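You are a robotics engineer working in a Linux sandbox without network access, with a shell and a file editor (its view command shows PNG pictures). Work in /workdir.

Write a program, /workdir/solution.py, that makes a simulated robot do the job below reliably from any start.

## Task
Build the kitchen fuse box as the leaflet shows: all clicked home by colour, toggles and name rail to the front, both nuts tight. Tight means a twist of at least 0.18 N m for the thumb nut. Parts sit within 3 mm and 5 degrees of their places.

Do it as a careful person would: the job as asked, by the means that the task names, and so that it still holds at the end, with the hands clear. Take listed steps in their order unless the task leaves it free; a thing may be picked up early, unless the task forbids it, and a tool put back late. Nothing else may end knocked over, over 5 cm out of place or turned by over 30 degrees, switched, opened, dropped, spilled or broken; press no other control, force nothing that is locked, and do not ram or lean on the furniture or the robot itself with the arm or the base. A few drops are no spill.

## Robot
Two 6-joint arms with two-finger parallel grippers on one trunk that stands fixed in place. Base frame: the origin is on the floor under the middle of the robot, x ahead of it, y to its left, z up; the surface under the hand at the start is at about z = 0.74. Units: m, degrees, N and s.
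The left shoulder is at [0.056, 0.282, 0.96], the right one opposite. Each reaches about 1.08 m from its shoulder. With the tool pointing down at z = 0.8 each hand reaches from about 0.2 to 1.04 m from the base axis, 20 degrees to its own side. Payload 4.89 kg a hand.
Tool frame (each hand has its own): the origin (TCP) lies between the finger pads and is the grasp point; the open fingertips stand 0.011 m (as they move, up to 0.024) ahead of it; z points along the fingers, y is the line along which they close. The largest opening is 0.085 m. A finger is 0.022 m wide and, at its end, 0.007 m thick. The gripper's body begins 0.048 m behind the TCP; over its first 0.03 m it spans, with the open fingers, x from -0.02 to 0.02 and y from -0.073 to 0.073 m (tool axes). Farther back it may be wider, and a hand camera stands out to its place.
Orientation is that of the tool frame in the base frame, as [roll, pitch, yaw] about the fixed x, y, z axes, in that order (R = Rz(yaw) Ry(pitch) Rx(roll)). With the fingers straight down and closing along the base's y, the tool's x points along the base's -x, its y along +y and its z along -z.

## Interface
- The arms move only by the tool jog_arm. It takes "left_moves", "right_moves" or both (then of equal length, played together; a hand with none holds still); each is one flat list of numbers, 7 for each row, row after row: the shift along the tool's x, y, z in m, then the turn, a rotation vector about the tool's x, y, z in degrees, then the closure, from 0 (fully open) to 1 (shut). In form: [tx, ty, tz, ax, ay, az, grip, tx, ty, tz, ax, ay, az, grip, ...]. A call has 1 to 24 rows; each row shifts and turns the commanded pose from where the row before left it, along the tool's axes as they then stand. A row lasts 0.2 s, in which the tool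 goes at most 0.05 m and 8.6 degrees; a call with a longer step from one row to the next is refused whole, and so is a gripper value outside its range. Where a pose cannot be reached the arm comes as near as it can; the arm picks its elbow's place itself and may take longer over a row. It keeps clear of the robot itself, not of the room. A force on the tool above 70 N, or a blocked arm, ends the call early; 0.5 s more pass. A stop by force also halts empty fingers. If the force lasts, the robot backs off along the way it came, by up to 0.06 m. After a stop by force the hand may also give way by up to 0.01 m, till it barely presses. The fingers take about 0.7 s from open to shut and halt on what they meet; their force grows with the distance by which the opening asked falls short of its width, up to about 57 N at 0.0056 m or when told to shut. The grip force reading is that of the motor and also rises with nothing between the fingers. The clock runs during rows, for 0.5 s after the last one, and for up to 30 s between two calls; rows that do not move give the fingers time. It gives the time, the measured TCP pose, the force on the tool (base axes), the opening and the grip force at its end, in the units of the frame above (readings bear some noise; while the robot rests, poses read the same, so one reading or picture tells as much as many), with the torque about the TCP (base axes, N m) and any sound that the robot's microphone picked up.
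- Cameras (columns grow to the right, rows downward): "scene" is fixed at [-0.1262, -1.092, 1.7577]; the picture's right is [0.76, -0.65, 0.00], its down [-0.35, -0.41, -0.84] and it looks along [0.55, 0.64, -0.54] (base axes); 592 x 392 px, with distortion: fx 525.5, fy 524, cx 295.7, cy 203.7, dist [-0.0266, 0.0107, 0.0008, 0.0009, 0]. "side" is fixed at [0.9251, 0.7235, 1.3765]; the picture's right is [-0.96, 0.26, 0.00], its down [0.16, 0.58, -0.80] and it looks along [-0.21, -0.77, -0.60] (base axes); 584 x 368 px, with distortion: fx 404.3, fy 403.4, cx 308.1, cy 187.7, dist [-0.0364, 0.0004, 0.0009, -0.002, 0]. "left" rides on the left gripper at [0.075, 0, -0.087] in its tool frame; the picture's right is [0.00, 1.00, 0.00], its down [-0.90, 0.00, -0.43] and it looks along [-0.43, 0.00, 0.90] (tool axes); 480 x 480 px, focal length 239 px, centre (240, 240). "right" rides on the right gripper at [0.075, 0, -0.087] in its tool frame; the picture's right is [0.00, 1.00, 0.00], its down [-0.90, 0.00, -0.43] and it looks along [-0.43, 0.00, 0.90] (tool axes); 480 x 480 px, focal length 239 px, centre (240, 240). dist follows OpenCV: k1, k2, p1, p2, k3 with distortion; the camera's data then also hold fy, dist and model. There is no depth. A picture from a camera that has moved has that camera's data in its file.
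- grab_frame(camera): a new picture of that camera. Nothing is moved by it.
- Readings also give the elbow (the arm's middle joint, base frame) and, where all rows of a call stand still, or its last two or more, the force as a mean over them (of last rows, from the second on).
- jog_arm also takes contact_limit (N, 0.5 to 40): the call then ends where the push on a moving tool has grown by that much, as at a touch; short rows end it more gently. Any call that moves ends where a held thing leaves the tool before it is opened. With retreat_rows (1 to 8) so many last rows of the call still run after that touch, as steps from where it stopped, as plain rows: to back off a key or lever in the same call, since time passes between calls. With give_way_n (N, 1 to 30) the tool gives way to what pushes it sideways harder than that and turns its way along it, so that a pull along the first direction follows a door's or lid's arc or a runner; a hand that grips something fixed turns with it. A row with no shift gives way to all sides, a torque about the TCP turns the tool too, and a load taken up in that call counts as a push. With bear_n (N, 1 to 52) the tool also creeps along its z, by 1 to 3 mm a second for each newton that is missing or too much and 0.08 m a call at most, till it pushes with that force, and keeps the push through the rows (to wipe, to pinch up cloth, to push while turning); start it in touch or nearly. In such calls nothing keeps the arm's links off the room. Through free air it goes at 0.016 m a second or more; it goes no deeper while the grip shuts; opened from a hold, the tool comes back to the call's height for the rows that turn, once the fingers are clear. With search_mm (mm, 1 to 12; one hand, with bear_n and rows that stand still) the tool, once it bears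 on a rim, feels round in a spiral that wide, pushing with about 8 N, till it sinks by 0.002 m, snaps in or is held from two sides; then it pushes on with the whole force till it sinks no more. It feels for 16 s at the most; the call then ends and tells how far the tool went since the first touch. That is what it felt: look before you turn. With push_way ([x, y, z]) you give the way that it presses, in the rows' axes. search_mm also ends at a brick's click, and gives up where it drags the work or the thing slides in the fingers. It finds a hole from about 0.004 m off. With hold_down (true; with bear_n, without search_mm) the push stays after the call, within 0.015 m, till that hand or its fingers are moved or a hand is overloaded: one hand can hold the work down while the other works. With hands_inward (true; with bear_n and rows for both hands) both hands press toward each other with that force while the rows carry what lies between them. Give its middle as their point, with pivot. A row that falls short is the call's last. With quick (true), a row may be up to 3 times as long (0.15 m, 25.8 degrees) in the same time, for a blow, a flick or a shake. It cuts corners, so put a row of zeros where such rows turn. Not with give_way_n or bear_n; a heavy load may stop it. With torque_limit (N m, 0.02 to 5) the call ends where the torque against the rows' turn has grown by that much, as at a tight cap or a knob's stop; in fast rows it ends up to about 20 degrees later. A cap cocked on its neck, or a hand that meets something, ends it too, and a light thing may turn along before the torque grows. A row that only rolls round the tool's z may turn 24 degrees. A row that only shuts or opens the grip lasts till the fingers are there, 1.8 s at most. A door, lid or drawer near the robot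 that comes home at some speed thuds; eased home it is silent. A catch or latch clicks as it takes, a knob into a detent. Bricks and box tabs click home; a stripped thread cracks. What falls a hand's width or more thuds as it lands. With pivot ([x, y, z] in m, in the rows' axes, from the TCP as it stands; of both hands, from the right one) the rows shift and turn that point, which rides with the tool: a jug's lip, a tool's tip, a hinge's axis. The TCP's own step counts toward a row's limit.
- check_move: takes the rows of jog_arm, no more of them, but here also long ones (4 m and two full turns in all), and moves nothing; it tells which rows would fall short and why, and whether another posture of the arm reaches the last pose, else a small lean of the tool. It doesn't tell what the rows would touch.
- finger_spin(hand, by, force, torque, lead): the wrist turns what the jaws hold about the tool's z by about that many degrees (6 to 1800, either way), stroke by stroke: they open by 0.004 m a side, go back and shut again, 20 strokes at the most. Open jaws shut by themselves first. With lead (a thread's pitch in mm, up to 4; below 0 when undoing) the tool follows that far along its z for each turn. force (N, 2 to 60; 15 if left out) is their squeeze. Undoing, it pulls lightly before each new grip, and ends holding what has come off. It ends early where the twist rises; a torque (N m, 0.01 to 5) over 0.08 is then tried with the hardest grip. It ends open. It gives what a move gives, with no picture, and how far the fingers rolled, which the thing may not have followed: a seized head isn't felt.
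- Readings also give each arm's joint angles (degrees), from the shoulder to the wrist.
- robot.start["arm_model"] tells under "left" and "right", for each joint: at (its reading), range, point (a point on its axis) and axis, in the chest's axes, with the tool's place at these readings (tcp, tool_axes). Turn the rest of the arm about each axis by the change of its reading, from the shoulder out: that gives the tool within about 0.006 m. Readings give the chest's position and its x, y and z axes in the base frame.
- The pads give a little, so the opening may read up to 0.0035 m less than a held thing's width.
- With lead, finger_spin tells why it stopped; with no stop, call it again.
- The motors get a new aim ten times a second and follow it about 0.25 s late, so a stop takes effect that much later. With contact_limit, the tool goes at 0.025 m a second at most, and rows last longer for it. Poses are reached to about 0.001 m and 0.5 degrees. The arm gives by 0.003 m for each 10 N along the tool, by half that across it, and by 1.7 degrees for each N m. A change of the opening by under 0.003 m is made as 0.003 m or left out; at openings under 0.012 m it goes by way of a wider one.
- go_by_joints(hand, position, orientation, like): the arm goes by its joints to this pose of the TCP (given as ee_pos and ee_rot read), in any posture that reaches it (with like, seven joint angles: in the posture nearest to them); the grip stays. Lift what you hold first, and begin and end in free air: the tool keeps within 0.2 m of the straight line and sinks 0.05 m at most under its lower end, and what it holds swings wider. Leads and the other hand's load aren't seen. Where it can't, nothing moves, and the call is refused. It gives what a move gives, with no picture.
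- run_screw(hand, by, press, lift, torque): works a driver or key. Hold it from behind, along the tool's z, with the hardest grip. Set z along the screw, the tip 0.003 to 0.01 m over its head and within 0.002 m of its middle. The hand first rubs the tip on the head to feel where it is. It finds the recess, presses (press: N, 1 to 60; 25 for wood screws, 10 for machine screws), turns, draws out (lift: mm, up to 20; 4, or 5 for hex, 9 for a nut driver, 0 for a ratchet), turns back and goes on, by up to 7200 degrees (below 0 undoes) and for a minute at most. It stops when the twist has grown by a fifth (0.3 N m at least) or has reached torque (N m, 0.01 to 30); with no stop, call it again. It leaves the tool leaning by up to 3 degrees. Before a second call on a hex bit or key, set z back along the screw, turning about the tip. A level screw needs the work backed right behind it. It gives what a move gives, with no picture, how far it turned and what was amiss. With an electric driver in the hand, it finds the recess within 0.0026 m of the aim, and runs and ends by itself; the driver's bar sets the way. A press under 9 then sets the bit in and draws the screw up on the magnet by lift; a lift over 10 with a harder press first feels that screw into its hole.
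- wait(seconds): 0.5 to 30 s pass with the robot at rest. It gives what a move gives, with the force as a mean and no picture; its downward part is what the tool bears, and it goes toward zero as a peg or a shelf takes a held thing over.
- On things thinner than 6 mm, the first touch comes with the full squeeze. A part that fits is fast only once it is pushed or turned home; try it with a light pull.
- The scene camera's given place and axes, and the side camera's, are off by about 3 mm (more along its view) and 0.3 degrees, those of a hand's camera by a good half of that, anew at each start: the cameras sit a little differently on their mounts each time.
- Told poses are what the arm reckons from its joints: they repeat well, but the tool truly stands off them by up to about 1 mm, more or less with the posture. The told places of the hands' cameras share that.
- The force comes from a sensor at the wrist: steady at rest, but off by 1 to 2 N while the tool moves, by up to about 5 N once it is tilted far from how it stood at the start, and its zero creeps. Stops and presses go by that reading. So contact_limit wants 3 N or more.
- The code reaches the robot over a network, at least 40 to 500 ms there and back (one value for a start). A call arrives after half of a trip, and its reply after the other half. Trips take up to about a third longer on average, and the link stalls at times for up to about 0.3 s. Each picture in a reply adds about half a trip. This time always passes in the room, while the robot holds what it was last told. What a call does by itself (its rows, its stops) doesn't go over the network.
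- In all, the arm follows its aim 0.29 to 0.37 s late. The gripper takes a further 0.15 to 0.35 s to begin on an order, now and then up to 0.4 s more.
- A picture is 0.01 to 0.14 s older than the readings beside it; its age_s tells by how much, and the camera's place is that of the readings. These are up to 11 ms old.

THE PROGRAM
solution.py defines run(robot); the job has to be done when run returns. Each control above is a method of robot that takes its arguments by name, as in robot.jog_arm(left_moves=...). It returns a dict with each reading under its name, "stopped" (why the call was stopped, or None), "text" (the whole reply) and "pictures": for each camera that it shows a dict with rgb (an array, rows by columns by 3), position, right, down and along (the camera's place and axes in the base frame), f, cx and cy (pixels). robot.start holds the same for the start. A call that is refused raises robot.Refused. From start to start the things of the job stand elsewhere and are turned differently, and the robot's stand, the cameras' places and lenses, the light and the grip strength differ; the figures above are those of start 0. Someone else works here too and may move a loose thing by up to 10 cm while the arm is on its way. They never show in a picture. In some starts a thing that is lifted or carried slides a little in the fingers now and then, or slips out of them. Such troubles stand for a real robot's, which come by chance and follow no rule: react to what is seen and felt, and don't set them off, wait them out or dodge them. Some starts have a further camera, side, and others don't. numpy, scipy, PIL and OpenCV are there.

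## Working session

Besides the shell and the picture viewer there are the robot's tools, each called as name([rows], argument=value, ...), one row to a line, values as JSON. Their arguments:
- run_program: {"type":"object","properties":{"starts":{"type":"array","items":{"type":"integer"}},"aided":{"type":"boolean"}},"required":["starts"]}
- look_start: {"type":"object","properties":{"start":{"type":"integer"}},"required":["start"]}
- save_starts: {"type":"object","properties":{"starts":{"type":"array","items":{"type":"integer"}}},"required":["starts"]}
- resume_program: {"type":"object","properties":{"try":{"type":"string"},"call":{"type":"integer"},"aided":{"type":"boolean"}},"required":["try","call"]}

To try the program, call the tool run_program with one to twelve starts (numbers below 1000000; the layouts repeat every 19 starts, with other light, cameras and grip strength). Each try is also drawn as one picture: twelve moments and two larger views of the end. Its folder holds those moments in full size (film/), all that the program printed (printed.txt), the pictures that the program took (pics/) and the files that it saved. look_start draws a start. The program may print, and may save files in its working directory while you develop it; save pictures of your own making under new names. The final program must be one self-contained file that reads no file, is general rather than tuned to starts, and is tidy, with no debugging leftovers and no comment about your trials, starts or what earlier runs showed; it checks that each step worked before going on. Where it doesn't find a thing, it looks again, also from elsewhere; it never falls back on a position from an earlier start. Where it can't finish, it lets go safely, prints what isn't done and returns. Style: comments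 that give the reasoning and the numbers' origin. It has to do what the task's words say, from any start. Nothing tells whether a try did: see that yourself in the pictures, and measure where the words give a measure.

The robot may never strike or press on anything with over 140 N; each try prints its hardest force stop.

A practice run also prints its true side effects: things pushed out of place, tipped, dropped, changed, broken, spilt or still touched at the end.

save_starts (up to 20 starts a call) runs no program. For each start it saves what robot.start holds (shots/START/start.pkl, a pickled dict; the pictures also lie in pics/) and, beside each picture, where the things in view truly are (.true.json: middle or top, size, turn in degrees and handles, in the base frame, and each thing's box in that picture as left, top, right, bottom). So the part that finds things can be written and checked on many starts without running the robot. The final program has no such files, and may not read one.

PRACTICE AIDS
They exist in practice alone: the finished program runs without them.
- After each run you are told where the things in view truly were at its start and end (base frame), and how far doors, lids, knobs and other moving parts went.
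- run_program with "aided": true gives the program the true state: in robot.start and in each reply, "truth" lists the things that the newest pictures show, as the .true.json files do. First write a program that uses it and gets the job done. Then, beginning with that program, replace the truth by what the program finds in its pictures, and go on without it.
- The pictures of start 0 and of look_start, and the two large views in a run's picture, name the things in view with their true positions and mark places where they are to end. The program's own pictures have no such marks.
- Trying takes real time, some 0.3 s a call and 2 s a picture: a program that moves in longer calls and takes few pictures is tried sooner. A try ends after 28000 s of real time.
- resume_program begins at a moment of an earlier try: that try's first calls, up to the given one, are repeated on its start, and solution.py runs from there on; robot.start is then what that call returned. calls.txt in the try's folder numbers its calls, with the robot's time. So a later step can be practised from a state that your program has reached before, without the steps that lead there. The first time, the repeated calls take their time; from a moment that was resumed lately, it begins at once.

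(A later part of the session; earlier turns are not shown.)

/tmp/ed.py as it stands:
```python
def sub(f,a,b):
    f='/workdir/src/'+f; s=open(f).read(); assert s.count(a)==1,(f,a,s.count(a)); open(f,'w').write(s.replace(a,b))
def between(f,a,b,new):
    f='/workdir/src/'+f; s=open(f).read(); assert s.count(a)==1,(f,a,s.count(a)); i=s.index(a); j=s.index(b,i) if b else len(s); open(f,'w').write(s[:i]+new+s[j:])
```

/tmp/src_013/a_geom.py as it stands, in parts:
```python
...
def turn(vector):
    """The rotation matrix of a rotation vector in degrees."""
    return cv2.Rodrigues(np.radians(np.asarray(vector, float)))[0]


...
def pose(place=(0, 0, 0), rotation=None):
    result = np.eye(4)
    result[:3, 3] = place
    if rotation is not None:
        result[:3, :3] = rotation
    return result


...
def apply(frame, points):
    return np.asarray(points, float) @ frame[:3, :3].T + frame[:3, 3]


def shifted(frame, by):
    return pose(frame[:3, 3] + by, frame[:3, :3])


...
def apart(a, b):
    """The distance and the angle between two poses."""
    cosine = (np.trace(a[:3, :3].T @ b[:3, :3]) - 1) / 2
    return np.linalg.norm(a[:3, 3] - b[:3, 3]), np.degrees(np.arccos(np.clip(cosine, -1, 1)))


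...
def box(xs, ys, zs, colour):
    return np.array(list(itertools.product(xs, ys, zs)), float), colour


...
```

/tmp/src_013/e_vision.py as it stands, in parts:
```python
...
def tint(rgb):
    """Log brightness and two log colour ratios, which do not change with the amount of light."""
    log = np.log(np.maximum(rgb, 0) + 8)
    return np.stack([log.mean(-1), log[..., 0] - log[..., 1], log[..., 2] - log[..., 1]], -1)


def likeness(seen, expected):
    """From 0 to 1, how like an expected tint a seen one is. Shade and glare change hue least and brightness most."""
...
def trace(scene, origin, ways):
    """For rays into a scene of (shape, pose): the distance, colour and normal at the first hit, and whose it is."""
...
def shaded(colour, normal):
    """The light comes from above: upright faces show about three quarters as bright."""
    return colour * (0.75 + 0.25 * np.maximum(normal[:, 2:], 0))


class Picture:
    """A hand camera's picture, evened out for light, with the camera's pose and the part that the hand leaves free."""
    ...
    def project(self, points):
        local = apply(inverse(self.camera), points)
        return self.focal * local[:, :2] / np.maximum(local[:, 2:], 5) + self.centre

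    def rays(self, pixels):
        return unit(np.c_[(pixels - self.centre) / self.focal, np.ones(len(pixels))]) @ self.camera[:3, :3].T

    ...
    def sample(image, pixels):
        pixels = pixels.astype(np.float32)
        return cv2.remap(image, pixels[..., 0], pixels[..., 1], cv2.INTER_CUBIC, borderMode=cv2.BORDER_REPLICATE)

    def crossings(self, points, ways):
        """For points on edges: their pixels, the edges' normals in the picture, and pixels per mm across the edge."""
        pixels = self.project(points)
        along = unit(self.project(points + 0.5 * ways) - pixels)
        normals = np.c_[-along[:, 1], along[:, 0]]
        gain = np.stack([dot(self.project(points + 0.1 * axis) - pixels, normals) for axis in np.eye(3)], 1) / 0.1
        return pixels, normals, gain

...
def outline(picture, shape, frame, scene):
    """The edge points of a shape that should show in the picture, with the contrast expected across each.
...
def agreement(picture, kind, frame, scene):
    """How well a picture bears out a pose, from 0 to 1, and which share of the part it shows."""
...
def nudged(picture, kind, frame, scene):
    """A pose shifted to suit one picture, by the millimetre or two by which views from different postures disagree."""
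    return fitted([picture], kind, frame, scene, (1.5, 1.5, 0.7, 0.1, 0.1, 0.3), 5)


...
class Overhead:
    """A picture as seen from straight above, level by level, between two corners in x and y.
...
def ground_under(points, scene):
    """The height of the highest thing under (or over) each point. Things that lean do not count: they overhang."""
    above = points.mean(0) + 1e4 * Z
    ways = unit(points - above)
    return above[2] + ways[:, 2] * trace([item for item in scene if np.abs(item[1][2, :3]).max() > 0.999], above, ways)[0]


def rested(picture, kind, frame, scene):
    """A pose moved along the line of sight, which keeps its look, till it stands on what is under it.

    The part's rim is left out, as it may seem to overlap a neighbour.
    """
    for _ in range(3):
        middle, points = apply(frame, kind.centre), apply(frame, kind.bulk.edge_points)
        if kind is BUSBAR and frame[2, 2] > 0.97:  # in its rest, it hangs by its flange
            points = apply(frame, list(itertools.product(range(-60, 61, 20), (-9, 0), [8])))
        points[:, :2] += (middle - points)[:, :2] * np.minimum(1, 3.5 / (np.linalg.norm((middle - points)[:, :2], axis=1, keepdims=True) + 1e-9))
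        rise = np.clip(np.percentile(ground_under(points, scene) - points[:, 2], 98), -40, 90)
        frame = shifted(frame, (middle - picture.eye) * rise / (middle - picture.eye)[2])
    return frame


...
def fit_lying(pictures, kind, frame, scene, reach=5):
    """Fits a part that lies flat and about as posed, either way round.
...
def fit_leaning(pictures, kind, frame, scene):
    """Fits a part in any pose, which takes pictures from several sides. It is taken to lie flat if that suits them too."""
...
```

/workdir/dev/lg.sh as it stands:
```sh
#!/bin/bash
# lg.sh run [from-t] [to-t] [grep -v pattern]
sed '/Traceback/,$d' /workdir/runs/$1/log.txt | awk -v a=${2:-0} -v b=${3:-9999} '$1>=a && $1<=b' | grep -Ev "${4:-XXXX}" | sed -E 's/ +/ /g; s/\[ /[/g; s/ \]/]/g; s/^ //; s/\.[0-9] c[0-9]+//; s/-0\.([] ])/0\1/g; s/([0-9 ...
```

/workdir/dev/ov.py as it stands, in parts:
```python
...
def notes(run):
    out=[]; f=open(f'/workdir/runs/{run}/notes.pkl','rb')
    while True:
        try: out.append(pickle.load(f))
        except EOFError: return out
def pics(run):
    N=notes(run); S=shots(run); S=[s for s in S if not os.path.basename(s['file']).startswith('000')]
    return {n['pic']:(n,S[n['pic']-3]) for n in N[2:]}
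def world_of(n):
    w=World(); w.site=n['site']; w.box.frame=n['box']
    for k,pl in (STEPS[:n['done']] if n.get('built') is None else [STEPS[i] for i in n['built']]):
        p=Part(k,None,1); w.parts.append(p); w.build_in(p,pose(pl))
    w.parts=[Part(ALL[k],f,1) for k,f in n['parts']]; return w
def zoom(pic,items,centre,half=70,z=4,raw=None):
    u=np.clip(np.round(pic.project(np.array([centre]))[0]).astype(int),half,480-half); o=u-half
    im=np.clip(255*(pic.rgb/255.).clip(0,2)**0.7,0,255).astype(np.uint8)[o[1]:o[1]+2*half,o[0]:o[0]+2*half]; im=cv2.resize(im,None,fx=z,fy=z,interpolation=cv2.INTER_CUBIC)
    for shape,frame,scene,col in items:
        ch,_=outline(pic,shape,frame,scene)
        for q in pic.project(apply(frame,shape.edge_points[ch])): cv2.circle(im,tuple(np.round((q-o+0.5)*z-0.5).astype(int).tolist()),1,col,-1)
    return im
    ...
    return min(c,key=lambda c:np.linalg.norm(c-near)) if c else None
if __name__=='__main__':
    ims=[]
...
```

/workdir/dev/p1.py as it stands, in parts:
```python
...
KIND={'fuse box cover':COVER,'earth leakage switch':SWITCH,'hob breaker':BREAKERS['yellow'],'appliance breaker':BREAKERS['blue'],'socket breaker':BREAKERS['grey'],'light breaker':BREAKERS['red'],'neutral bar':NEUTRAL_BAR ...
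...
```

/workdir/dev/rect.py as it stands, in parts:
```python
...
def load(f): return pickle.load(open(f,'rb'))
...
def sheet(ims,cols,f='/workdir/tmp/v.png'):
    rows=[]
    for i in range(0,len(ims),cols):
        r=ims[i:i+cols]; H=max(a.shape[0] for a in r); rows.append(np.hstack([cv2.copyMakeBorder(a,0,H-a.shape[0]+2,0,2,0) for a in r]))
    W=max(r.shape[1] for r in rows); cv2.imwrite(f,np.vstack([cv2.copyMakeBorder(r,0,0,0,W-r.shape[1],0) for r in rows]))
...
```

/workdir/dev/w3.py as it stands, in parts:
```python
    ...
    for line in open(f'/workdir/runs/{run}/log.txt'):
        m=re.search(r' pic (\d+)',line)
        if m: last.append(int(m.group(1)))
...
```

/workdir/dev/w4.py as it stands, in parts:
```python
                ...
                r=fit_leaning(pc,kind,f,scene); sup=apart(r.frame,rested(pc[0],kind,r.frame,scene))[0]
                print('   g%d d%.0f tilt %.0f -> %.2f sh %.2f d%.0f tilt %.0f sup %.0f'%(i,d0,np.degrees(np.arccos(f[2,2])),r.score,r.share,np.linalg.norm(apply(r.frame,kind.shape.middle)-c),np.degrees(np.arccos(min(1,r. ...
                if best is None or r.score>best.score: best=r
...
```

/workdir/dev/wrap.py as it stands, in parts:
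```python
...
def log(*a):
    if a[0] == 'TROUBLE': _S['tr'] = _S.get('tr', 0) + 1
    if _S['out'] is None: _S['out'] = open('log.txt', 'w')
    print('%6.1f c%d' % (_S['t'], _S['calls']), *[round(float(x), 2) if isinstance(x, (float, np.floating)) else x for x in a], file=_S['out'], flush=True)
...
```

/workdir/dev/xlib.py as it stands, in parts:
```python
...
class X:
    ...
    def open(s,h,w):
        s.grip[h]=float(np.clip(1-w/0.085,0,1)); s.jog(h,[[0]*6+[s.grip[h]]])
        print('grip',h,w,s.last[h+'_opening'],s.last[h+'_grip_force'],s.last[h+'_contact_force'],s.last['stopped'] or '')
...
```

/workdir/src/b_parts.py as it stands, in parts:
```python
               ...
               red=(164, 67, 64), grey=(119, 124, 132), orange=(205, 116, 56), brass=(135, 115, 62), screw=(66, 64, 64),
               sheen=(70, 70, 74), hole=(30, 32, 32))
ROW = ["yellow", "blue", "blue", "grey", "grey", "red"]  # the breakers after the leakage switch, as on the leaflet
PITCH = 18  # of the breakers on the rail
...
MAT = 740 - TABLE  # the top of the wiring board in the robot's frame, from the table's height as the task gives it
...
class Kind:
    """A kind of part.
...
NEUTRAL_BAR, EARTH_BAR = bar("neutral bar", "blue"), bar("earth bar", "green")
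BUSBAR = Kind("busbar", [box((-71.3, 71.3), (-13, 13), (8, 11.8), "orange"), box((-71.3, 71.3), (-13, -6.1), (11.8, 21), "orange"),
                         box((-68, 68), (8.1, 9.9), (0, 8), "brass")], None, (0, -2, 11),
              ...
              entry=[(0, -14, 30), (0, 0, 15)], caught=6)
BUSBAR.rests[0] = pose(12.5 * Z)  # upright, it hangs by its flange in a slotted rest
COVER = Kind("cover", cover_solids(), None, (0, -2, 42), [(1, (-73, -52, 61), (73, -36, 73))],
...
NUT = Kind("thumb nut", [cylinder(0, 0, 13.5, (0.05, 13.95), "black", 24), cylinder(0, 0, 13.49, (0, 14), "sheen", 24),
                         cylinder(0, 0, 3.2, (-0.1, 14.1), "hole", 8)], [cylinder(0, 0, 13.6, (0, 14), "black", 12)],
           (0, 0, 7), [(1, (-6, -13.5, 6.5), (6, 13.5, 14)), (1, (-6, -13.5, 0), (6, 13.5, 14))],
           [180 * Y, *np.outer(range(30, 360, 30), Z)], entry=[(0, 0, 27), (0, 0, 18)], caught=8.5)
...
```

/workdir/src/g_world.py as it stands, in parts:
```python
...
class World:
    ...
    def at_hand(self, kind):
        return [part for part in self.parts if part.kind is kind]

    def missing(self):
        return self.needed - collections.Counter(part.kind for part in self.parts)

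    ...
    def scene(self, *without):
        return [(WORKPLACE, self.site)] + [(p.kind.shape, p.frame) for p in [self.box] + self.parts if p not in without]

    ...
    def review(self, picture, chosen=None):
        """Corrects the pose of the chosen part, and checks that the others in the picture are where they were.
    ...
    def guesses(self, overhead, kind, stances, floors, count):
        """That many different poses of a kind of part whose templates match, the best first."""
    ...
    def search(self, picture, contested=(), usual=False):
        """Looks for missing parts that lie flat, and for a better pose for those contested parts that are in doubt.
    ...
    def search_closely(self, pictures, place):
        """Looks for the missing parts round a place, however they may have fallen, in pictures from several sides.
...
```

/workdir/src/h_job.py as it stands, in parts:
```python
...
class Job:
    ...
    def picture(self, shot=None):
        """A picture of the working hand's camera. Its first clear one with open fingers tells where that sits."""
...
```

View /workdir/tmp/v.png

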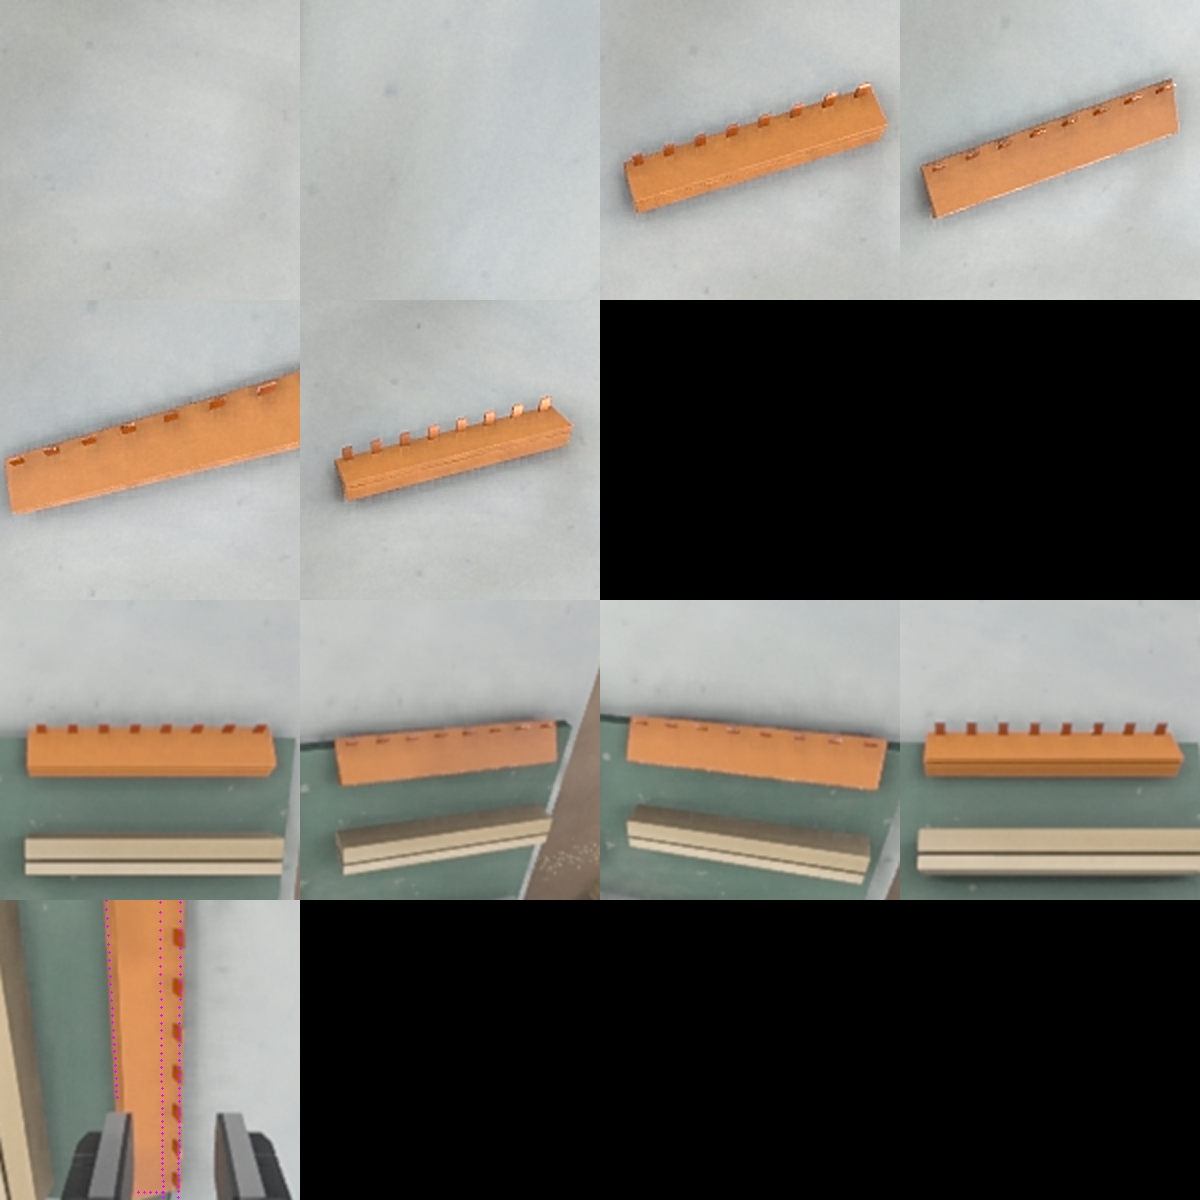

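```bash
cd /workdir; dev/lg.sh 014_start210 30 700 'pic |box |held |carry|regrip|stroke|press|nuts|review [^tb]|review blue|shut' | cut -c1-150 | awk '$1<150 || $1>395'; dev/lg.sh 014_start210 470 500 'box ' | grep nuts | tail -1; echo; dev/lg.sh 014_start218 150 330 'pic |box |held |carry|regrip|stroke|press|nuts' | cut -c1-150
```

```text
30 found busbar 0.7 [-313.5 -78.88 23.1] up [0 0 1]
30 found thumb nut 0.6 [-188.4 -100.1 6.9] up [0 0 1]
30 plan busbar left seat (0, 0) cost 23 tests 6/246 room 6.0 6.0 zone 0 lean 0 0 w 7.0 23 17 tip [0 -9.5 15]
35 review thumb nut 0.60 1.0 [0.0 -1.21 0.0] [-0.0 -0.04 0]
35 review busbar 0.81 0.9 [-0.46 0.27 0.0] [0.0 -0.01 0.1]
42 DROP busbar [-300 -120 37.9]
45 TROUBLE the busbar has left the fingers
56 inspect [-299.4 -119.9] 4
56 found busbar 0.6 [-300.0 -126.35 7] up [0 0.35 0.9]
56 plan busbar left seat (0, 0) cost 31 tests 6/328 room 6.0 6.0 zone 0 lean 21 0 w 7.0 23 17 tip [0 -9.5 15]
69 review busbar 0.82 0.9 [-0.3 -0.48 0.0] [-0.07 0.0 -0.2]
80 TROUBLE the busbar has left the fingers
92 inspect [0.6 -224.5] 4
92 found busbar 0.6 [-1.5 -206.9 -4] up [0 0.35 0.9]
92 plan busbar left seat (0, 0) cost 40 tests 4/400 room 2.2 6.0 zone 0 lean 21 0 w 7.0 16 17 tip [0 -9.5 15]
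105 review busbar 0.47 0.8 [-0.4 -1.2 0.2] [0.03 0.01 0]
105 TROUBLE things round the busbar are not as they were seen
119 inspect [260.83 79.8] 4
119 found grey breaker 0.8 [262 79.26 36.9] up [0 0 1]
119 plan busbar left seat (0, 0) cost 38 tests 3/400 room 2.4 6.0 zone 0 lean 21 0 w 7.0 16 17 tip [0 -9.5 15]
132 review busbar 0.49 0.8 [-0.23 0.03 0.0] [0.05 0 0]
144 put [0.3 -0.39 0.0] [0.4 0.6 -0.1]
147 STEP cover
147 plan cover left seat (0, 0) cost 20 tests 4/436 room 6.0 6.0 zone 0 lean 0 0 w 16.0 32 26 tip [0 -44 64]
402 review thumb nut 0.00 0.0 [-0.1 0.0 -0.2] [-0.01 0.01 0]
402 TROUBLE things round the thumb nut are not as they were seen
415 inspect [60.5 -107.9] 4
415 found thumb nut 0.7 [60.6 -107.92 7.2] up [0 0 1]
415 plan thumb nut left seat (0, 0) cost 31 tests 3/506 room 6.0 6.0 zone 0 lean 0 0 w 27.0 43 37 tip [0 0 6.5]
421 review thumb nut 0.00 0.0 [-0.1 0 -0.2] [-0.01 0.01 0]
421 TROUBLE things round the thumb nut are not as they were seen
433 inspect [60.6 -107.9] 4
433 found thumb nut 0.7 [60.6 -107.9 7.2] up [0 0 1]
433 plan thumb nut left seat (0, 0) cost 36 tests 3/528 room 3.0 6.0 zone 0 lean 0 0 w 27.0 36 37 tip [0 0 6.5]
441 review thumb nut 0.00 0.0 [-0.11 0.0 -0.2] [-0.01 0.01 0]
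441 TROUBLE things round the thumb nut are not as they were seen
453 inspect [60.6 -107.9] 4
453 found thumb nut 0.7 [60.5 -107.82 7.3] up [0 0 1]
453 plan thumb nut left seat (0, 0) cost 35 tests 3/528 room 3.4 6.0 zone 0 lean 0 0 w 27.0 36 37 tip [0 0 6.5]
460 review thumb nut 0.00 0.0 [-0.16 0.0 -0.3] [-0.02 0.01 0]
460 TROUBLE things round the thumb nut are not as they were seen
473 inspect [60.5 -107.8] 4
473 found thumb nut 0.7 [60.7 -107.86 7.2] up [0 0 1]
473 plan thumb nut left seat (0, 0) cost 31 tests 3/506 room 6.0 6.0 zone 0 lean 0 0 w 27.0 43 37 tip [0 0 6.5]
482 review thumb nut 0.00 0.0 [-0.12 0 -0.2] [-0.01 0.01 0]
482 TROUBLE things round the thumb nut are not as they were seen
494 inspect [60.7 -107.8] 4
494 found thumb nut 0.7 [60.6 -107.94 7.2] up [0 0 1]
494 plan thumb nut left seat (0, 0) cost 31 tests 2/506 room 6.0 6.0 zone 0 lean 0 0 w 27.0 43 37 tip [0 0 6.5]
501 review thumb nut 0.00 0.0 [-0.12 0 -0.2] [-0.01 0.01 0]
501 TROUBLE things round the thumb nut are not as they were seen
501 LIMIT
501 END cpu 131.34

156 shut 70.0 [0.4 -0.64 4.1]
165 put [-0.08 0.09 0.9] [1.4 -0.1 -1.4]
168 plan earth bar right seat (0, 0) cost 23 tests 100/1388 room 6.0 4.6 zone 0 lean 0 0 w 14.0 30 24 tip [0 0 10.5]
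172 review earth bar 0.67 1.0 [-0.74 0.73 0.0] [0 0.0 -0.0]
177 shut 14.0 [0.06 0.06 0.7]
179 DROP earth bar [46.44 59.62 68.3]
188 TROUBLE the earth bar has left the fingers
202 inspect [45.04 59.4] 4
202 found earth bar 0.6 [36.69 35.95 32.4] up [-0.01 0.9 -0.1]
202 plan earth bar right put (0, 0) cost 117 tests 69/27681 room 2.5 6.0 zone 1 lean 8 0 w 70.0 85.0 80 tip [0 1 9]
210 review earth bar 0.65 1.0 [-0.55 0.6 -1.2] [-0.32 8.0 -0.1]
210 TROUBLE things round the earth bar are not as they were seen
210 plan earth bar right put (0, 0) cost 119 tests 59/36267 room 1.9 6.0 zone 1 lean 0 0 w 70.0 85.0 80 tip [0 1 9]
214 review earth bar 0.70 1.0 [0.48 0.06 1.2] [0.7 -9.18 0.2]
214 TROUBLE things round the earth bar are not as they were seen
214 plan earth bar right put (0, 0) cost 119 tests 68/28021 room 2.3 6.0 zone 1 lean 9 0 w 70.0 85.0 80 tip [0 1 9]
219 review earth bar 0.65 1.0 [-0.2 -0.0 -1.7] [-1.86 8.9 -0.8]
219 TROUBLE things round the earth bar are not as they were seen
219 plan earth bar right put (0, 0) cost 125 tests 147/38224 room 2.3 6.0 zone 1 lean 1 0 w 70.0 85.0 80 tip [0 2.5 9]
223 review earth bar 0.68 1.0 [0.0 -0.11 1.4] [-0.1 -8.72 0.1]
223 TROUBLE things round the earth bar are not as they were seen
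223 plan earth bar right put (0, 0) cost 124 tests 68/31458 room 1.7 6.0 zone 1 lean 9 0 w 70.0 85.0 80 tip [0 1 9]
227 review earth bar 0.57 1.0 [0.71 0.07 2.7] [1.6 -6.06 0.5]
235 shut 70.0 [-0.35 0.47 0.3]
244 put [0.19 0.15 2.9] [0 0.1 0.7]
246 plan earth bar right put (0, 0) cost 105 tests 2/209 room 1.6 2.0 zone 1 lean 40 50 w 70.0 85.0 80 tip [0 1.65 10.3]
249 review earth bar 0.62 1.0 [-0.71 0.2 -0.1] [-0.01 0.0 -0.0]
256 shut 70.0 [0.15 0.9 -1.1]
264 put [-0.04 0.0 -0.2] [2 -0.7 0.7]
267 plan earth bar right seat (0, 0) cost 30 tests 27/1388 room 6.0 3.1 zone 0 lean 0 0 w 14.0 30 24 tip [0 0 9]
271 review earth bar 0.68 1.0 [-0.44 1.04 0.0] [0.04 0 0.0]
275 shut 14.0 [-0.12 0.23 0.2]
293 contact [0.3 -0.21 7.0] [0.62 0.17 0.5]
304 gap 0.95
307 STEP earth leakage switch
307 plan earth leakage switch right seat (0, 0) cost 134 tests 21/66 room 6.0 5.7 zone 0 lean 60 30 w 45.0 61 55 tip [12.26 0 48.2]
316 review earth leakage switch 0.77 1.0 [0.7 -0.3 0.0] [-0.0 -0.0 -0.1]
321 shut 44.8 [0.6 -0.14 2.0]
```

```bash
cd /workdir; dev/lg.sh 014_start222 30 700 'pic |box |held |carry|regrip|stroke|press|nuts|shut' | cut -c1-150 | awk '$1>30'| grep -v "review.* 0\.[5-9]"; tail -1 runs/014_start222/log.txt
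```

```text
32 found thumb nut 0.7 [-175.0 -40.89 7.0] up [0 0 1]
32 found thumb nut 0.7 [-190.6 -101.02 7.0] up [0 0 1]
32 found busbar 0.7 [-314.9 -80.73 23.2] up [0 0 1]
32 plan earth leakage switch left seat (0, 0) cost 41 tests 2/1300 room 6.0 6.0 zone 0 lean 10 10 w 45.0 61 55 tip [-2.96 0 48.7]
44 DROP earth leakage switch [136.2 -150 50.1]
49 TROUBLE the earth leakage switch has left the fingers
61 inspect [88.5 -150.2] 4
61 found earth leakage switch 0.8 [212.8 -169.66 13.4] up [-0.99 0.16 0.0]
61 plan earth leakage switch right put (0, 0) cost 113 tests 150/24810 room 6.0 5.9 zone 0 lean 31 60 w 45.0 61 55 tip [-1 0 55.5]
82 TROUBLE things round the earth leakage switch are not as they were seen
97 inspect [-314.9 -82.7] 4
97 found busbar 0.8 [-316.7 -80.52 23.1] up [0 0 1]
97 plan earth leakage switch right put (0, 0) cost 84 tests 127/24203 room 6.0 5.9 zone 0 lean 31 60 w 45.0 61 55 tip [-1 0 55.5]
110 review thumb nut 0.49 1.0 [3.98 6.37 0.0] [0.01 0 0]
130 put [1.1 -0.12 0.8] [0.9 0.2 2.6]
133 plan earth leakage switch right seat (0, 0) cost 22 tests 2/1994 room 6.0 6.0 zone 0 lean 0 0 w 45.0 61 55 tip [0 0 46.5]
164 contact [-0.03 0.04 1.6] [0.34 0.61 0.5]
170 gap 0.45
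173 STEP yellow breaker
173 plan yellow breaker right seat (0, 0) cost 24 tests 29/618 room 5.3 3.0 zone 0 lean 0 0 w 45.0 61 55 tip [4 0 51]
186 DROP yellow breaker [200 -63.33 54.3]
191 HEARD ['heard: thud']
191 TROUBLE the yellow breaker has left the fingers
203 inspect [170.4 -106.1] 4
203 review blue breaker 0.03 1.0 [-1.4 -0.0 -0.2] [-0.0 -0.0 -4.2]
203 review red breaker 0.10 1.0 [-3.2 -18.7 -0.0] [0.0 -0.01 176.9]
203 found yellow breaker 0.5 [267.6 -20.17 22.4] up [-0.91 0.02 0.4]
203 found yellow breaker 0.5 [267.6 -20.17 22.4] up [-0.91 0.02 0.4]
242 inspect [372.5 -49.1] 4
281 inspect [267.4 -48.3] 4
281 found blue breaker 0.5 [306.1 -50.88 20.1] up [-0.95 0 0.3]
281 found blue breaker 0.5 [306.1 -50.88 20.1] up [-0.95 0 0.3]
394 inspect [49.55 226.0] 4
432 inspect [-78.46 231.9] 4
432 plan yellow breaker right put (0, 0) cost 121 tests 1382/199608 room 4.2 5.6 zone 0 lean 6 60 w 45.0 61 55 tip [-0.75 0 55.4]
496 put [-0.14 0.08 6.8] [0.9 2.9 2.3]
498 plan yellow breaker right seat (0, 0) cost 24 tests 62/1394 room 6.0 6.0 zone 0 lean 0 0 w 45.0 61 55 tip [8 0 46.5]
528 contact [-0.67 0.11 1.5] [-0.1 -0.08 1.6]
533 gap 0.65
536 STEP blue breaker
536 plan blue breaker right seat (0, 0) cost 20 tests 54/686 room 6.0 6.0 zone 0 lean 0 0 w 45.0 61 55 tip [8 0 46.5]
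549 DROP blue breaker [166.1 -91.05 50.0]
553 TROUBLE the blue breaker has left the fingers
565 inspect [160.1 -139.4] 4
565 found blue breaker 0.7 [170.6 -68.95 36.5] up [0 0 1]
641 LIMIT
641 END cpu 443.37
 641.7 c203 END cpu 443.37
```

```bash
cd /workdir/dev; export OMP_NUM_THREADS=1 OPENBLAS_NUM_THREADS=1; cat > z3.py <<'E'
from ov import *
data.LAST["log"]=lambda *a:None
run='014_start225'; P=pics(run); ks=[14,15,16,17,18,19]; n=P[14][0]; w=world_of(n); pc=[Picture(P[k][1],P[k][0]['mount'],P[k][0]['opening']) for k in ks]
data.LAST['COLOURS']['copper']=(165,80,40); sc=w.scene()
def mk(hw,y0,y1,z0): return Kind("busbar", [box((-71.3, 71.3), (-13, 13), (8, 11.8), "orange"), box((-71.3, 71.3), (-13, -6.1), (11.8, 21), "orange")]+[box((x-hw,x+hw),(y0,y1),(z0,8),'copper') for x in range(-63,64,18)],None,(0,-2,11),[])
k=mk(2.5,8.1,9.9,0); best=None
for r in k.rests: print(r[2,:3])
r=[r for r in k.rests if r[2,2]<-0.8][0]
for yaw in (-74,106):
    f=pose(rotation=turn(yaw*Z))@r; f=shifted(f,apply(w.site,(-230.2,-264.8,-3.7))-apply(f,k.shape.middle)); s=fit_lying(pc,k,f,sc); print(yaw,s.score)
    if best is None or s.score>best.score: best=s
fr=[nudged(p,k,best.frame,sc) for p in pc]; print([round(s.score,2) for s in fr])
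for a in [(2.5,8.1,9.9,0),(2,8.1,9.9,0),(3,8.1,9.9,0),(2.5,8.4,9.6,0),(2.5,7.5,9.3,0),(2.5,8.7,10.5,0),(2.5,8.1,9.9,1),(2.5,8.1,9.9,-1),(2.5,8.1,9.9,-2)]:
    kk=mk(*a); print(a,np.round([agreement(p,kk,s.frame,sc)[0] for p,s in zip(pc,fr)],2))
ims=[zoom(p,[(k.shape,s.frame,sc,(0,0,255))],apply(s.frame,(20,0,8)),40,5) for p,s in zip(pc,fr)]
for p,s in zip(pc,fr):
    pts=apply(s.frame,[(x,9,3.5) for x in range(-63,64,18)]); print(np.median(p.sample(p.rgb,p.project(pts)[None])[0],0), np.median(p.sample(p.rgb,p.project(apply(s.frame,[(x,-3,8) for x in range(-63,64,18)]))[None])[0],0))
sheet(ims,3)
E
python z3.py
```

```text
[0. 0. 1.]
[0.  0.4 0.9]
[-0.  -0.4 -0.9]
[0. 1. 0.]
[ 0.  -0.9  0.4]
-74 0.6100378574773271
106 0.6095618477263994
[np.float64(0.73), np.float64(0.72), np.float64(0.67), np.float64(0.66), np.float64(0.69), np.float64(0.67)]
(2.5, 8.1, 9.9, 0) [0.7 0.7 0.7 0.7 0.7 0.7]
(2, 8.1, 9.9, 0) [0.7 0.7 0.6 0.6 0.6 0.6]
(3, 8.1, 9.9, 0) [0.7 0.7 0.7 0.6 0.7 0.7]
(2.5, 8.4, 9.6, 0) [0.7 0.7 0.7 0.7 0.7 0.7]
(2.5, 7.5, 9.3, 0) [0.7 0.7 0.6 0.7 0.7 0.7]
(2.5, 8.7, 10.5, 0) [0.7 0.7 0.6 0.6 0.6 0.6]
(2.5, 8.1, 9.9, 1) [0.7 0.7 0.7 0.6 0.7 0.7]
(2.5, 8.1, 9.9, -1) [0.7 0.7 0.7 0.6 0.7 0.6]
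(2.5, 8.1, 9.9, -2) [0.7 0.7 0.7 0.6 0.6 0.6]
[149.8  52.7  12.9] [200.6 110.   48.7]
[180.8 102.6  66.6] [206.4 121.7  68. ]
[152.2  59.6  21.7] [209.3 118.7  57.2]
[238.2 130.4  77.4] [193.9 105.4  45.6]
[178.6  62.1  15. ] [213.6 117.2  59.7]
[165.4  59.   14.9] [217.  121.6  56.7]
```

View /workdir/tmp/v.png

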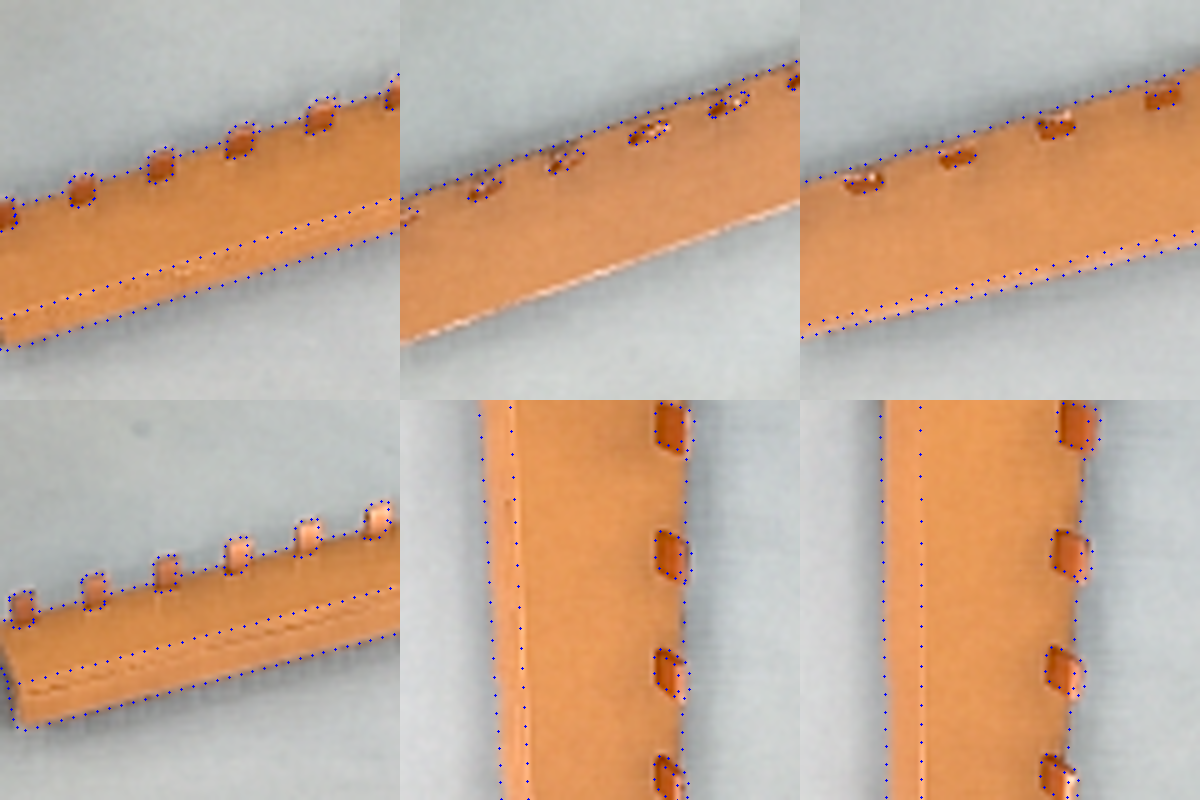

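```bash
cd /workdir/dev; export OMP_NUM_THREADS=1 OPENBLAS_NUM_THREADS=1; python - <<'E'
from ed import *
between('b_parts.py','BUSBAR = Kind(','BUSBAR.rests[0]','''COMB = [box((-71.3, 71.3), (-13, 13), (8, 11.8), "orange"), box((-71.3, 71.3), (-13, -6.1), (11.8, 21), "orange")]  # flange, ridge
BUSBAR = Kind("busbar", COMB + [box((x - 2.5, x + 2.5), (8.2, 9.8), (0, 8), "copper") for x in PITCH * np.arange(-3.5, 4)],
              COMB + [box((-65.5, 65.5), (8.1, 9.9), (0, 8), "copper")], (0, -2, 11),
              [(1, (-71, -13, 12), (71, -6, 21)), (1, (-71, -13, 8), (71, 13, 12)), (2, (-71, -13, 8), (71, -6, 21))],
              entry=[(0, -14, 30), (0, 0, 15)], caught=6)
''')
sub('b_parts.py','''               sheen=(70, 70, 74), hole=(30, 32, 32))''','''               copper=(172, 78, 36), sheen=(70, 70, 74), hole=(30, 32, 32))''')
sub('e_vision.py','''        if kind is BUSBAR and frame[2, 2] > 0.97:  # in its rest, it hangs by its flange
            points = apply(frame, list(itertools.product(range(-60, 61, 20), (-9, 0), [8])))
''','''        if kind is BUSBAR and frame[2, 2] > 0.97 and ground_under(points, scene).max() > MAT + 15:
            points = apply(frame, list(itertools.product(range(-60, 61, 20), (-9, 0), [8])))  # in its rest, it hangs by its flange
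''')
E
cat > w5.py <<'E'
# replay the inspects of runs: w5.py list | w5.py i,j,k | w5.py mod m r
from ov import *
import re
data.LAST["log"]=lambda *a:None
def cases(pattern):
    out=[]
    for d in sorted(glob.glob('/workdir/runs/'+pattern)):
        run=os.path.basename(d); N={n['pic']:n for n in notes(run)}; ks=[]; seen=[]
        for l in open(d+'/log.txt'):
            m=re.search(r' pic (\d+)',l)
            if m: ks.append(int(m[1]))
            m=re.search(r'inspect \[ *(\S+) +(\S+) *\] (\d)',l)
            if m:
                k=ks[-int(m[3]):]; n=N[k[0]]; w=world_of(n); place=apply(w.site,(float(m[1]),float(m[2]),0))[:2]; T={}
                for j in k:
                    for t in N[j]['truth'] or []:
                        kind=KIND.get(t['name']); c=np.array(t['centre'])*1000
                        if kind and w.missing()[kind] and np.abs(c[:2]-place).max()<150 and all(np.linalg.norm(apply(p.frame,kind.shape.middle)-c)>9 for p in w.at_hand(kind)) and not (t['tilt']<3 and np.linalg.norm(c[:2]-w.site[:2,3])<110 and c[2]>785): T[t['name'],tuple(c)]=(kind.name,c,t['tilt'])
                if T and not any(set(T)<=s for s in seen): seen.append(set(T)); out.append((run,k,place,list(T.values())))
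    return out
def replay(case,cache={}):
    run,ks,place,T=case
    if run not in cache: cache.clear(); cache[run]=pics(run)
    P=cache[run]; n=P[ks[0]][0]; w=world_of(n); pc=[Picture(P[k][1],P[k][0]['mount'],P[k][0]['opening']) for k in ks]
    for p,l in zip(w.parts,n['leaning']): p.pictures=pc[1:] if l else []
    return w,pc
if __name__=='__main__':
    if sys.argv[1]=='list':
        C=[c for p in sys.argv[2:] for c in cases(p)]; pickle.dump(C,open('../tmp/cases.pkl','wb')); print(len(C)); sys.exit()
    C=pickle.load(open('../tmp/cases.pkl','rb'))
    for i in (range(int(sys.argv[3]),len(C),int(sys.argv[2])) if sys.argv[1]=='mod' else eval('['+sys.argv[1]+']')):
        w,pc=replay(C[i]); run,ks,place,T=C[i]; t0=time.time(); old=list(w.parts)
        (w.study if hasattr(w,'study') else lambda pc,place:(w.review(pc[0]),w.search_closely(pc,place)))(pc,place)
        new=[p for p in w.parts if p not in old]; o=''
        for name,c,tilt in T:
            m=[p for p in new if p.kind.name==name and np.linalg.norm(apply(p.frame,p.kind.shape.middle)-c)<40]
            if not m: o+=f' {name}({tilt}) MISSED'; continue
            p=m[0]; new.remove(p); d=np.linalg.norm(apply(p.frame,p.kind.shape.middle)-c); a=np.degrees(np.arccos(np.clip(p.frame[2,2],-1,1))); e=min(abs(a-tilt),abs(180-a-tilt) if p.kind is NUT else 999)
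            o+=f" {name}({tilt}) {p.score:.2f} d{d:.0f} a{e:.0f}{' L'*bool(p.pictures)}{' BAD'*bool(d>4.5 or e>7)};"
        print(i,run[9:],ks[0],o,['EXTRA '+p.kind.name for p in new] or '',['LOST '+p.kind.name for p in old if p not in w.parts] or '','%.0fs'%(time.time()-t0),flush=True)
E
python w5.py list '014_*'; (timeout 570 python w5.py mod 2 0 > ../tmp/w5a.txt 2>&1 &); timeout 570 python w5.py mod 2 1 > ../tmp/w5b.txt 2>&1; sleep 5; sort -n ../tmp/w5a.txt ../tmp/w5b.txt
```

```text
55
0 209 14  busbar(0) 0.78 d2 a0; thumb nut(0) 0.67 d2 a0;   17s
1 209 22  thumb nut(90) 0.73 d2 a0;   2s
2 209 36  thumb nut(0) 0.75 d2 a0;   4s
3 210 8  busbar(20) 0.64 d2 a9 L BAD;   9s
4 210 13  busbar(20) 0.64 d1 a1;   9s
5 210 18  grey breaker(0) 0.81 d1 a0;   9s
6 210 24  cover(5) 0.81 d1 a1 L;  ['LOST thumb nut'] 15s
7 210 28  thumb nut(0) 0.65 d1 a0;   3s
8 210 38  thumb nut(0) 0.70 d1 a0;   4s
9 210 43  thumb nut(0) 0.71 d1 a0;   4s
10 210 52  thumb nut(0) 0.69 d1 a0;   5s
11 210 57  thumb nut(0) 0.75 d0 a0;   4s
12 211 8  cover(11) MISSED  ['LOST thumb nut'] 71s
13 211 12  thumb nut(0) 0.74 d1 a0; ['EXTRA busbar'] ['LOST busbar'] 48s
14 211 20  thumb nut(0) 0.70 d1 a0;   4s
15 211 30  thumb nut(180) 0.75 d1 a0;   4s
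16 211 44  thumb nut(90) MISSED   13s
17 212 8  earth leakage switch(25) 0.83 d1 a0 L;   66s
18 212 17  yellow breaker(0) 0.75 d1 a0;   6s
19 212 26  blue breaker(25) 0.78 d1 a1 L;   44s
20 212 32  blue breaker(0) 0.74 d1 a0;   5s
21 212 38  blue breaker(0) 0.74 d1 a0;   6s
22 212 50  blue breaker(0) 0.74 d1 a0;   5s
23 212 56  blue breaker(0) 0.73 d1 a0;   6s
24 212 62  blue breaker(0) 0.73 d2 a0;   7s
25 212 68  blue breaker(0) 0.74 d2 a0;   5s
26 212 74  blue breaker(0) 0.68 d2 a0;   5s
27 213 10  earth leakage switch(90) 0.81 d1 a0 L;   6s
28 213 20  thumb nut(0) 0.80 d0 a0;   4s
29 213 29  thumb nut(0) 0.74 d1 a0;   7s
30 216 8  neutral bar(90) 0.63 d2 a0;   6s
31 216 18  earth bar(90) 0.59 d6 a53 L BAD;   25s
32 216 24  earth bar(90) 0.63 d6 a40 L BAD;   27s
33 216 29  earth bar(90) MISSED   21s
34 218 16  earth bar(90) 0.62 d3 a8 L BAD;   6s
35 221 12  yellow breaker(90) 0.71 d2 a0; ['EXTRA blue breaker'] ['LOST blue breaker'] 14s
36 221 24  blue breaker(0) 0.66 d2 a0;   7s
37 221 33  blue breaker(90) 0.63 d2 a0;   6s
38 221 43  grey breaker(0) 0.82 d2 a0;   7s
39 221 48  grey breaker(90) 0.70 d1 a0;   9s
40 221 57  grey breaker(90) 0.67 d2 a0;   11s
41 222 8  earth leakage switch(90) 0.81 d1 a1 L;   8s
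42 222 13  busbar(0) 0.85 d0 a0;   8s
43 222 23  yellow breaker(65) 0.56 d0 a1 L;  ['LOST grey breaker', 'LOST blue breaker', 'LOST red breaker'] 91s
44 222 27  blue breaker(70) MISSED grey breaker(90) MISSED red breaker(68) MISSED   69s
45 222 59  blue breaker(0) 0.70 d1 a0;   50s
46 223 8  busbar(147) 0.80 d1 a7 BAD;   9s
47 223 23  busbar(147) 0.77 d1 a7 BAD;   11s
48 223 33  busbar(123) 0.67 d1 a8 L BAD;   8s
49 223 44  busbar(123) 0.68 d2 a8 L BAD;   9s
50 223 62  busbar(123) 0.65 d2 a8 L BAD;   9s
51 225 9  earth leakage switch(90) 0.81 d1 a0 L;   9s
52 225 14  busbar(155) 0.71 d1 a1;   10s
53 227 9  blue breaker(0) 0.79 d1 a0;   6s
54 227 26  earth leakage switch(90) 0.83 d1 a0;   6s
```

```bash
cd /workdir/dev; export OMP_NUM_THREADS=1 OPENBLAS_NUM_THREADS=1; cat > z4.py <<'E'
from w5 import *
C=pickle.load(open('../tmp/cases.pkl','rb'))
def overspill(picture, kind, frame, scene, off=2.5):
    shape=kind.shape
    chosen, _ = outline(picture, shape, frame, scene)
    if len(chosen)<12: return 0
    pixels, normals, _ = picture.crossings(apply(frame, shape.edge_points[chosen]), shape.edge_ways[chosen] @ frame[:3, :3].T)
    beside = np.vstack([pixels + s * off * normals for s in (-1, 1)])
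    _, colour, normal, owner = trace([(shape, frame)] + scene, picture.eye, picture.rays(beside))
    seen = tint(picture.sample(picture.smooth, beside[None])[0])
    cols=np.unique(shape.colours,axis=0); cols=cols[cols.max(1)>100]
    if not len(cols): return 0
    own = likeness(seen[:, None], tint(0.87*cols)).max(1)
    return np.mean((own > likeness(seen, tint(shaded(colour, normal))) + 0.25)[owner != 0])
for i in eval(sys.argv[1]):
    w,pc=replay(C[i]); run,ks,place,T=C[i]; w.review(pc[0]); ov=Overhead(pc[0],place-170,place+170,w.scene()); scene=w.scene(); F=(-5,25,75)
    for name,c,tilt in T:
      kind=ALL[name]; R=[]
      for leaning in (0,1):
        st=range(len(kind.rests),len(kind.stances)) if leaning else range(len(kind.rests))
        for f in w.guesses(ov,kind,st,F[:3-leaning],16 if leaning else 10):
            if np.linalg.norm(apply(f,kind.shape.middle)-c)>40: continue
            r=fit_leaning(pc,kind,f,scene)
            if r.score>0.4 and not any(max(apart(r.frame,o.frame))<2 for o in R): R.append(r)
      print(i,name,tilt)
      for r in sorted(R,key=lambda r:-r.score)[:5]:
        print('   %.2f d%.0f tilt %.0f sup %.0f'%(r.score,np.linalg.norm(apply(r.frame,kind.shape.middle)-c),np.degrees(np.arccos(min(1,r.frame[2,2]))),apart(r.frame,rested(pc[0],kind,r.frame,scene))[0]),[round(float(overspill(p,kind,nudged(p,kind,r.frame,scene).frame,scene)),2) for p in pc])
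E
(timeout 500 python z4.py "[31,32,34,30,46]" > ../tmp/a.txt 2>&1 &); timeout 500 python z4.py "[43,44,37,3]"; cat ../tmp/a.txt
```

```text
43 yellow breaker 65
   0.56 d0 tilt 66 sup 0 [0.2, 0.27, 0.26, 0.2]
   0.44 d1 tilt 85 sup 11 [0.31, 0.35, 0.36, 0.3]
   0.41 d7 tilt 83 sup 10 [0.35, 0.42, 0.41, 0.3]
44 blue breaker 70
   0.54 d1 tilt 71 sup 0 [0.26, 0.32, 0.43, 0.26]
44 grey breaker 90
44 red breaker 68
   0.51 d1 tilt 77 sup 4 [0.25, 0.35, 0.16, 0.22]
   0.51 d1 tilt 69 sup 0 [0.28, 0.3, 0.23, 0.24]
37 blue breaker 90
   0.63 d2 tilt 90 sup 0 [0.01, 0.0, 0.01, 0.03]
3 busbar 20
   0.64 d2 tilt 11 sup 3 [0.0, 0.42, 0.39, 0.0]
   0.58 d2 tilt 25 sup 4 [0.5, 0.03, 0.03, 0.0]
   0.55 d13 tilt 86 sup 15 [0.46, 0.44, 0.43, 0.47]
   0.53 d6 tilt 55 sup 13 [0.44, 0.14, 0.17, 0.67]
   0.48 d12 tilt 63 sup 11 [0.46, 0.46, 0.45, 0.46]
31 earth bar 90
   0.59 d6 tilt 143 sup 0 [0.5, 0.6, 0.59, 0.5]
   0.54 d1 tilt 90 sup 0 [0.0, 0.0, 0.02, 0.0]
   0.54 d1 tilt 90 sup 0 [0.0, 0.0, 0.02, 0.0]
   0.54 d12 tilt 169 sup 8 [0.67, 0.48, 0.49, 0.78]
   0.46 d5 tilt 163 sup 8 [0.74, 0.0, 0.06, 0.76]
32 earth bar 90
   0.63 d6 tilt 130 sup 3 [0.41, 0.38, 0.36, 0.43]
   0.63 d6 tilt 130 sup 3 [0.41, 0.37, 0.35, 0.43]
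   0.57 d1 tilt 93 sup 1 [0.0, 0.0, 0.02, 0.0]
   0.57 d1 tilt 93 sup 1 [0.0, 0.0, 0.0, 0.0]
   0.55 d1 tilt 96 sup 1 [0.0, 0.02, 0.04, 0.0]
34 earth bar 90
   0.62 d3 tilt 98 sup 1 [0.35, 0.08, 0.14, 0.0]
   0.59 d5 tilt 142 sup 2 [0.4, 0.36, 0.38, 0.32]
   0.59 d3 tilt 99 sup 4 [0.29, 0.08, 0.07, 0.0]
   0.59 d1 tilt 97 sup 3 [0.18, 0.14, 0.08, 0.1]
   0.52 d2 tilt 90 sup 0 [0.25, 0.02, 0.03, 0.0]
30 neutral bar 90
   0.63 d2 tilt 90 sup 0 [0.0, 0.14, 0.0, 0.0]
   0.48 d5 tilt 173 sup 6 [0.0, 0.13, 0.36, 0.0]
   0.45 d5 tilt 180 sup 0 [0.02, 0.08, 0.35, 0.25]
   0.45 d6 tilt 180 sup 0 [0.05, 0.03, 0.34, 0.25]
   0.45 d50 tilt 87 sup 27 [0.0, 0.0, 0.38, 0.0]
46 busbar 147
   0.80 d1 tilt 154 sup 1 [0.0, 0.0, 0.0, 0.0]
   0.69 d2 tilt 39 sup 9 [0.39, 0.1, 0.28, 0.51]
   0.66 d3 tilt 57 sup 11 [0.73, 0.08, 0.03, 0.55]
   0.66 d2 tilt 41 sup 8 [0.39, 0.38, 0.34, 0.52]
   0.65 d1 tilt 46 sup 8 [0.41, 0.01, 0.0, 0.5]
```

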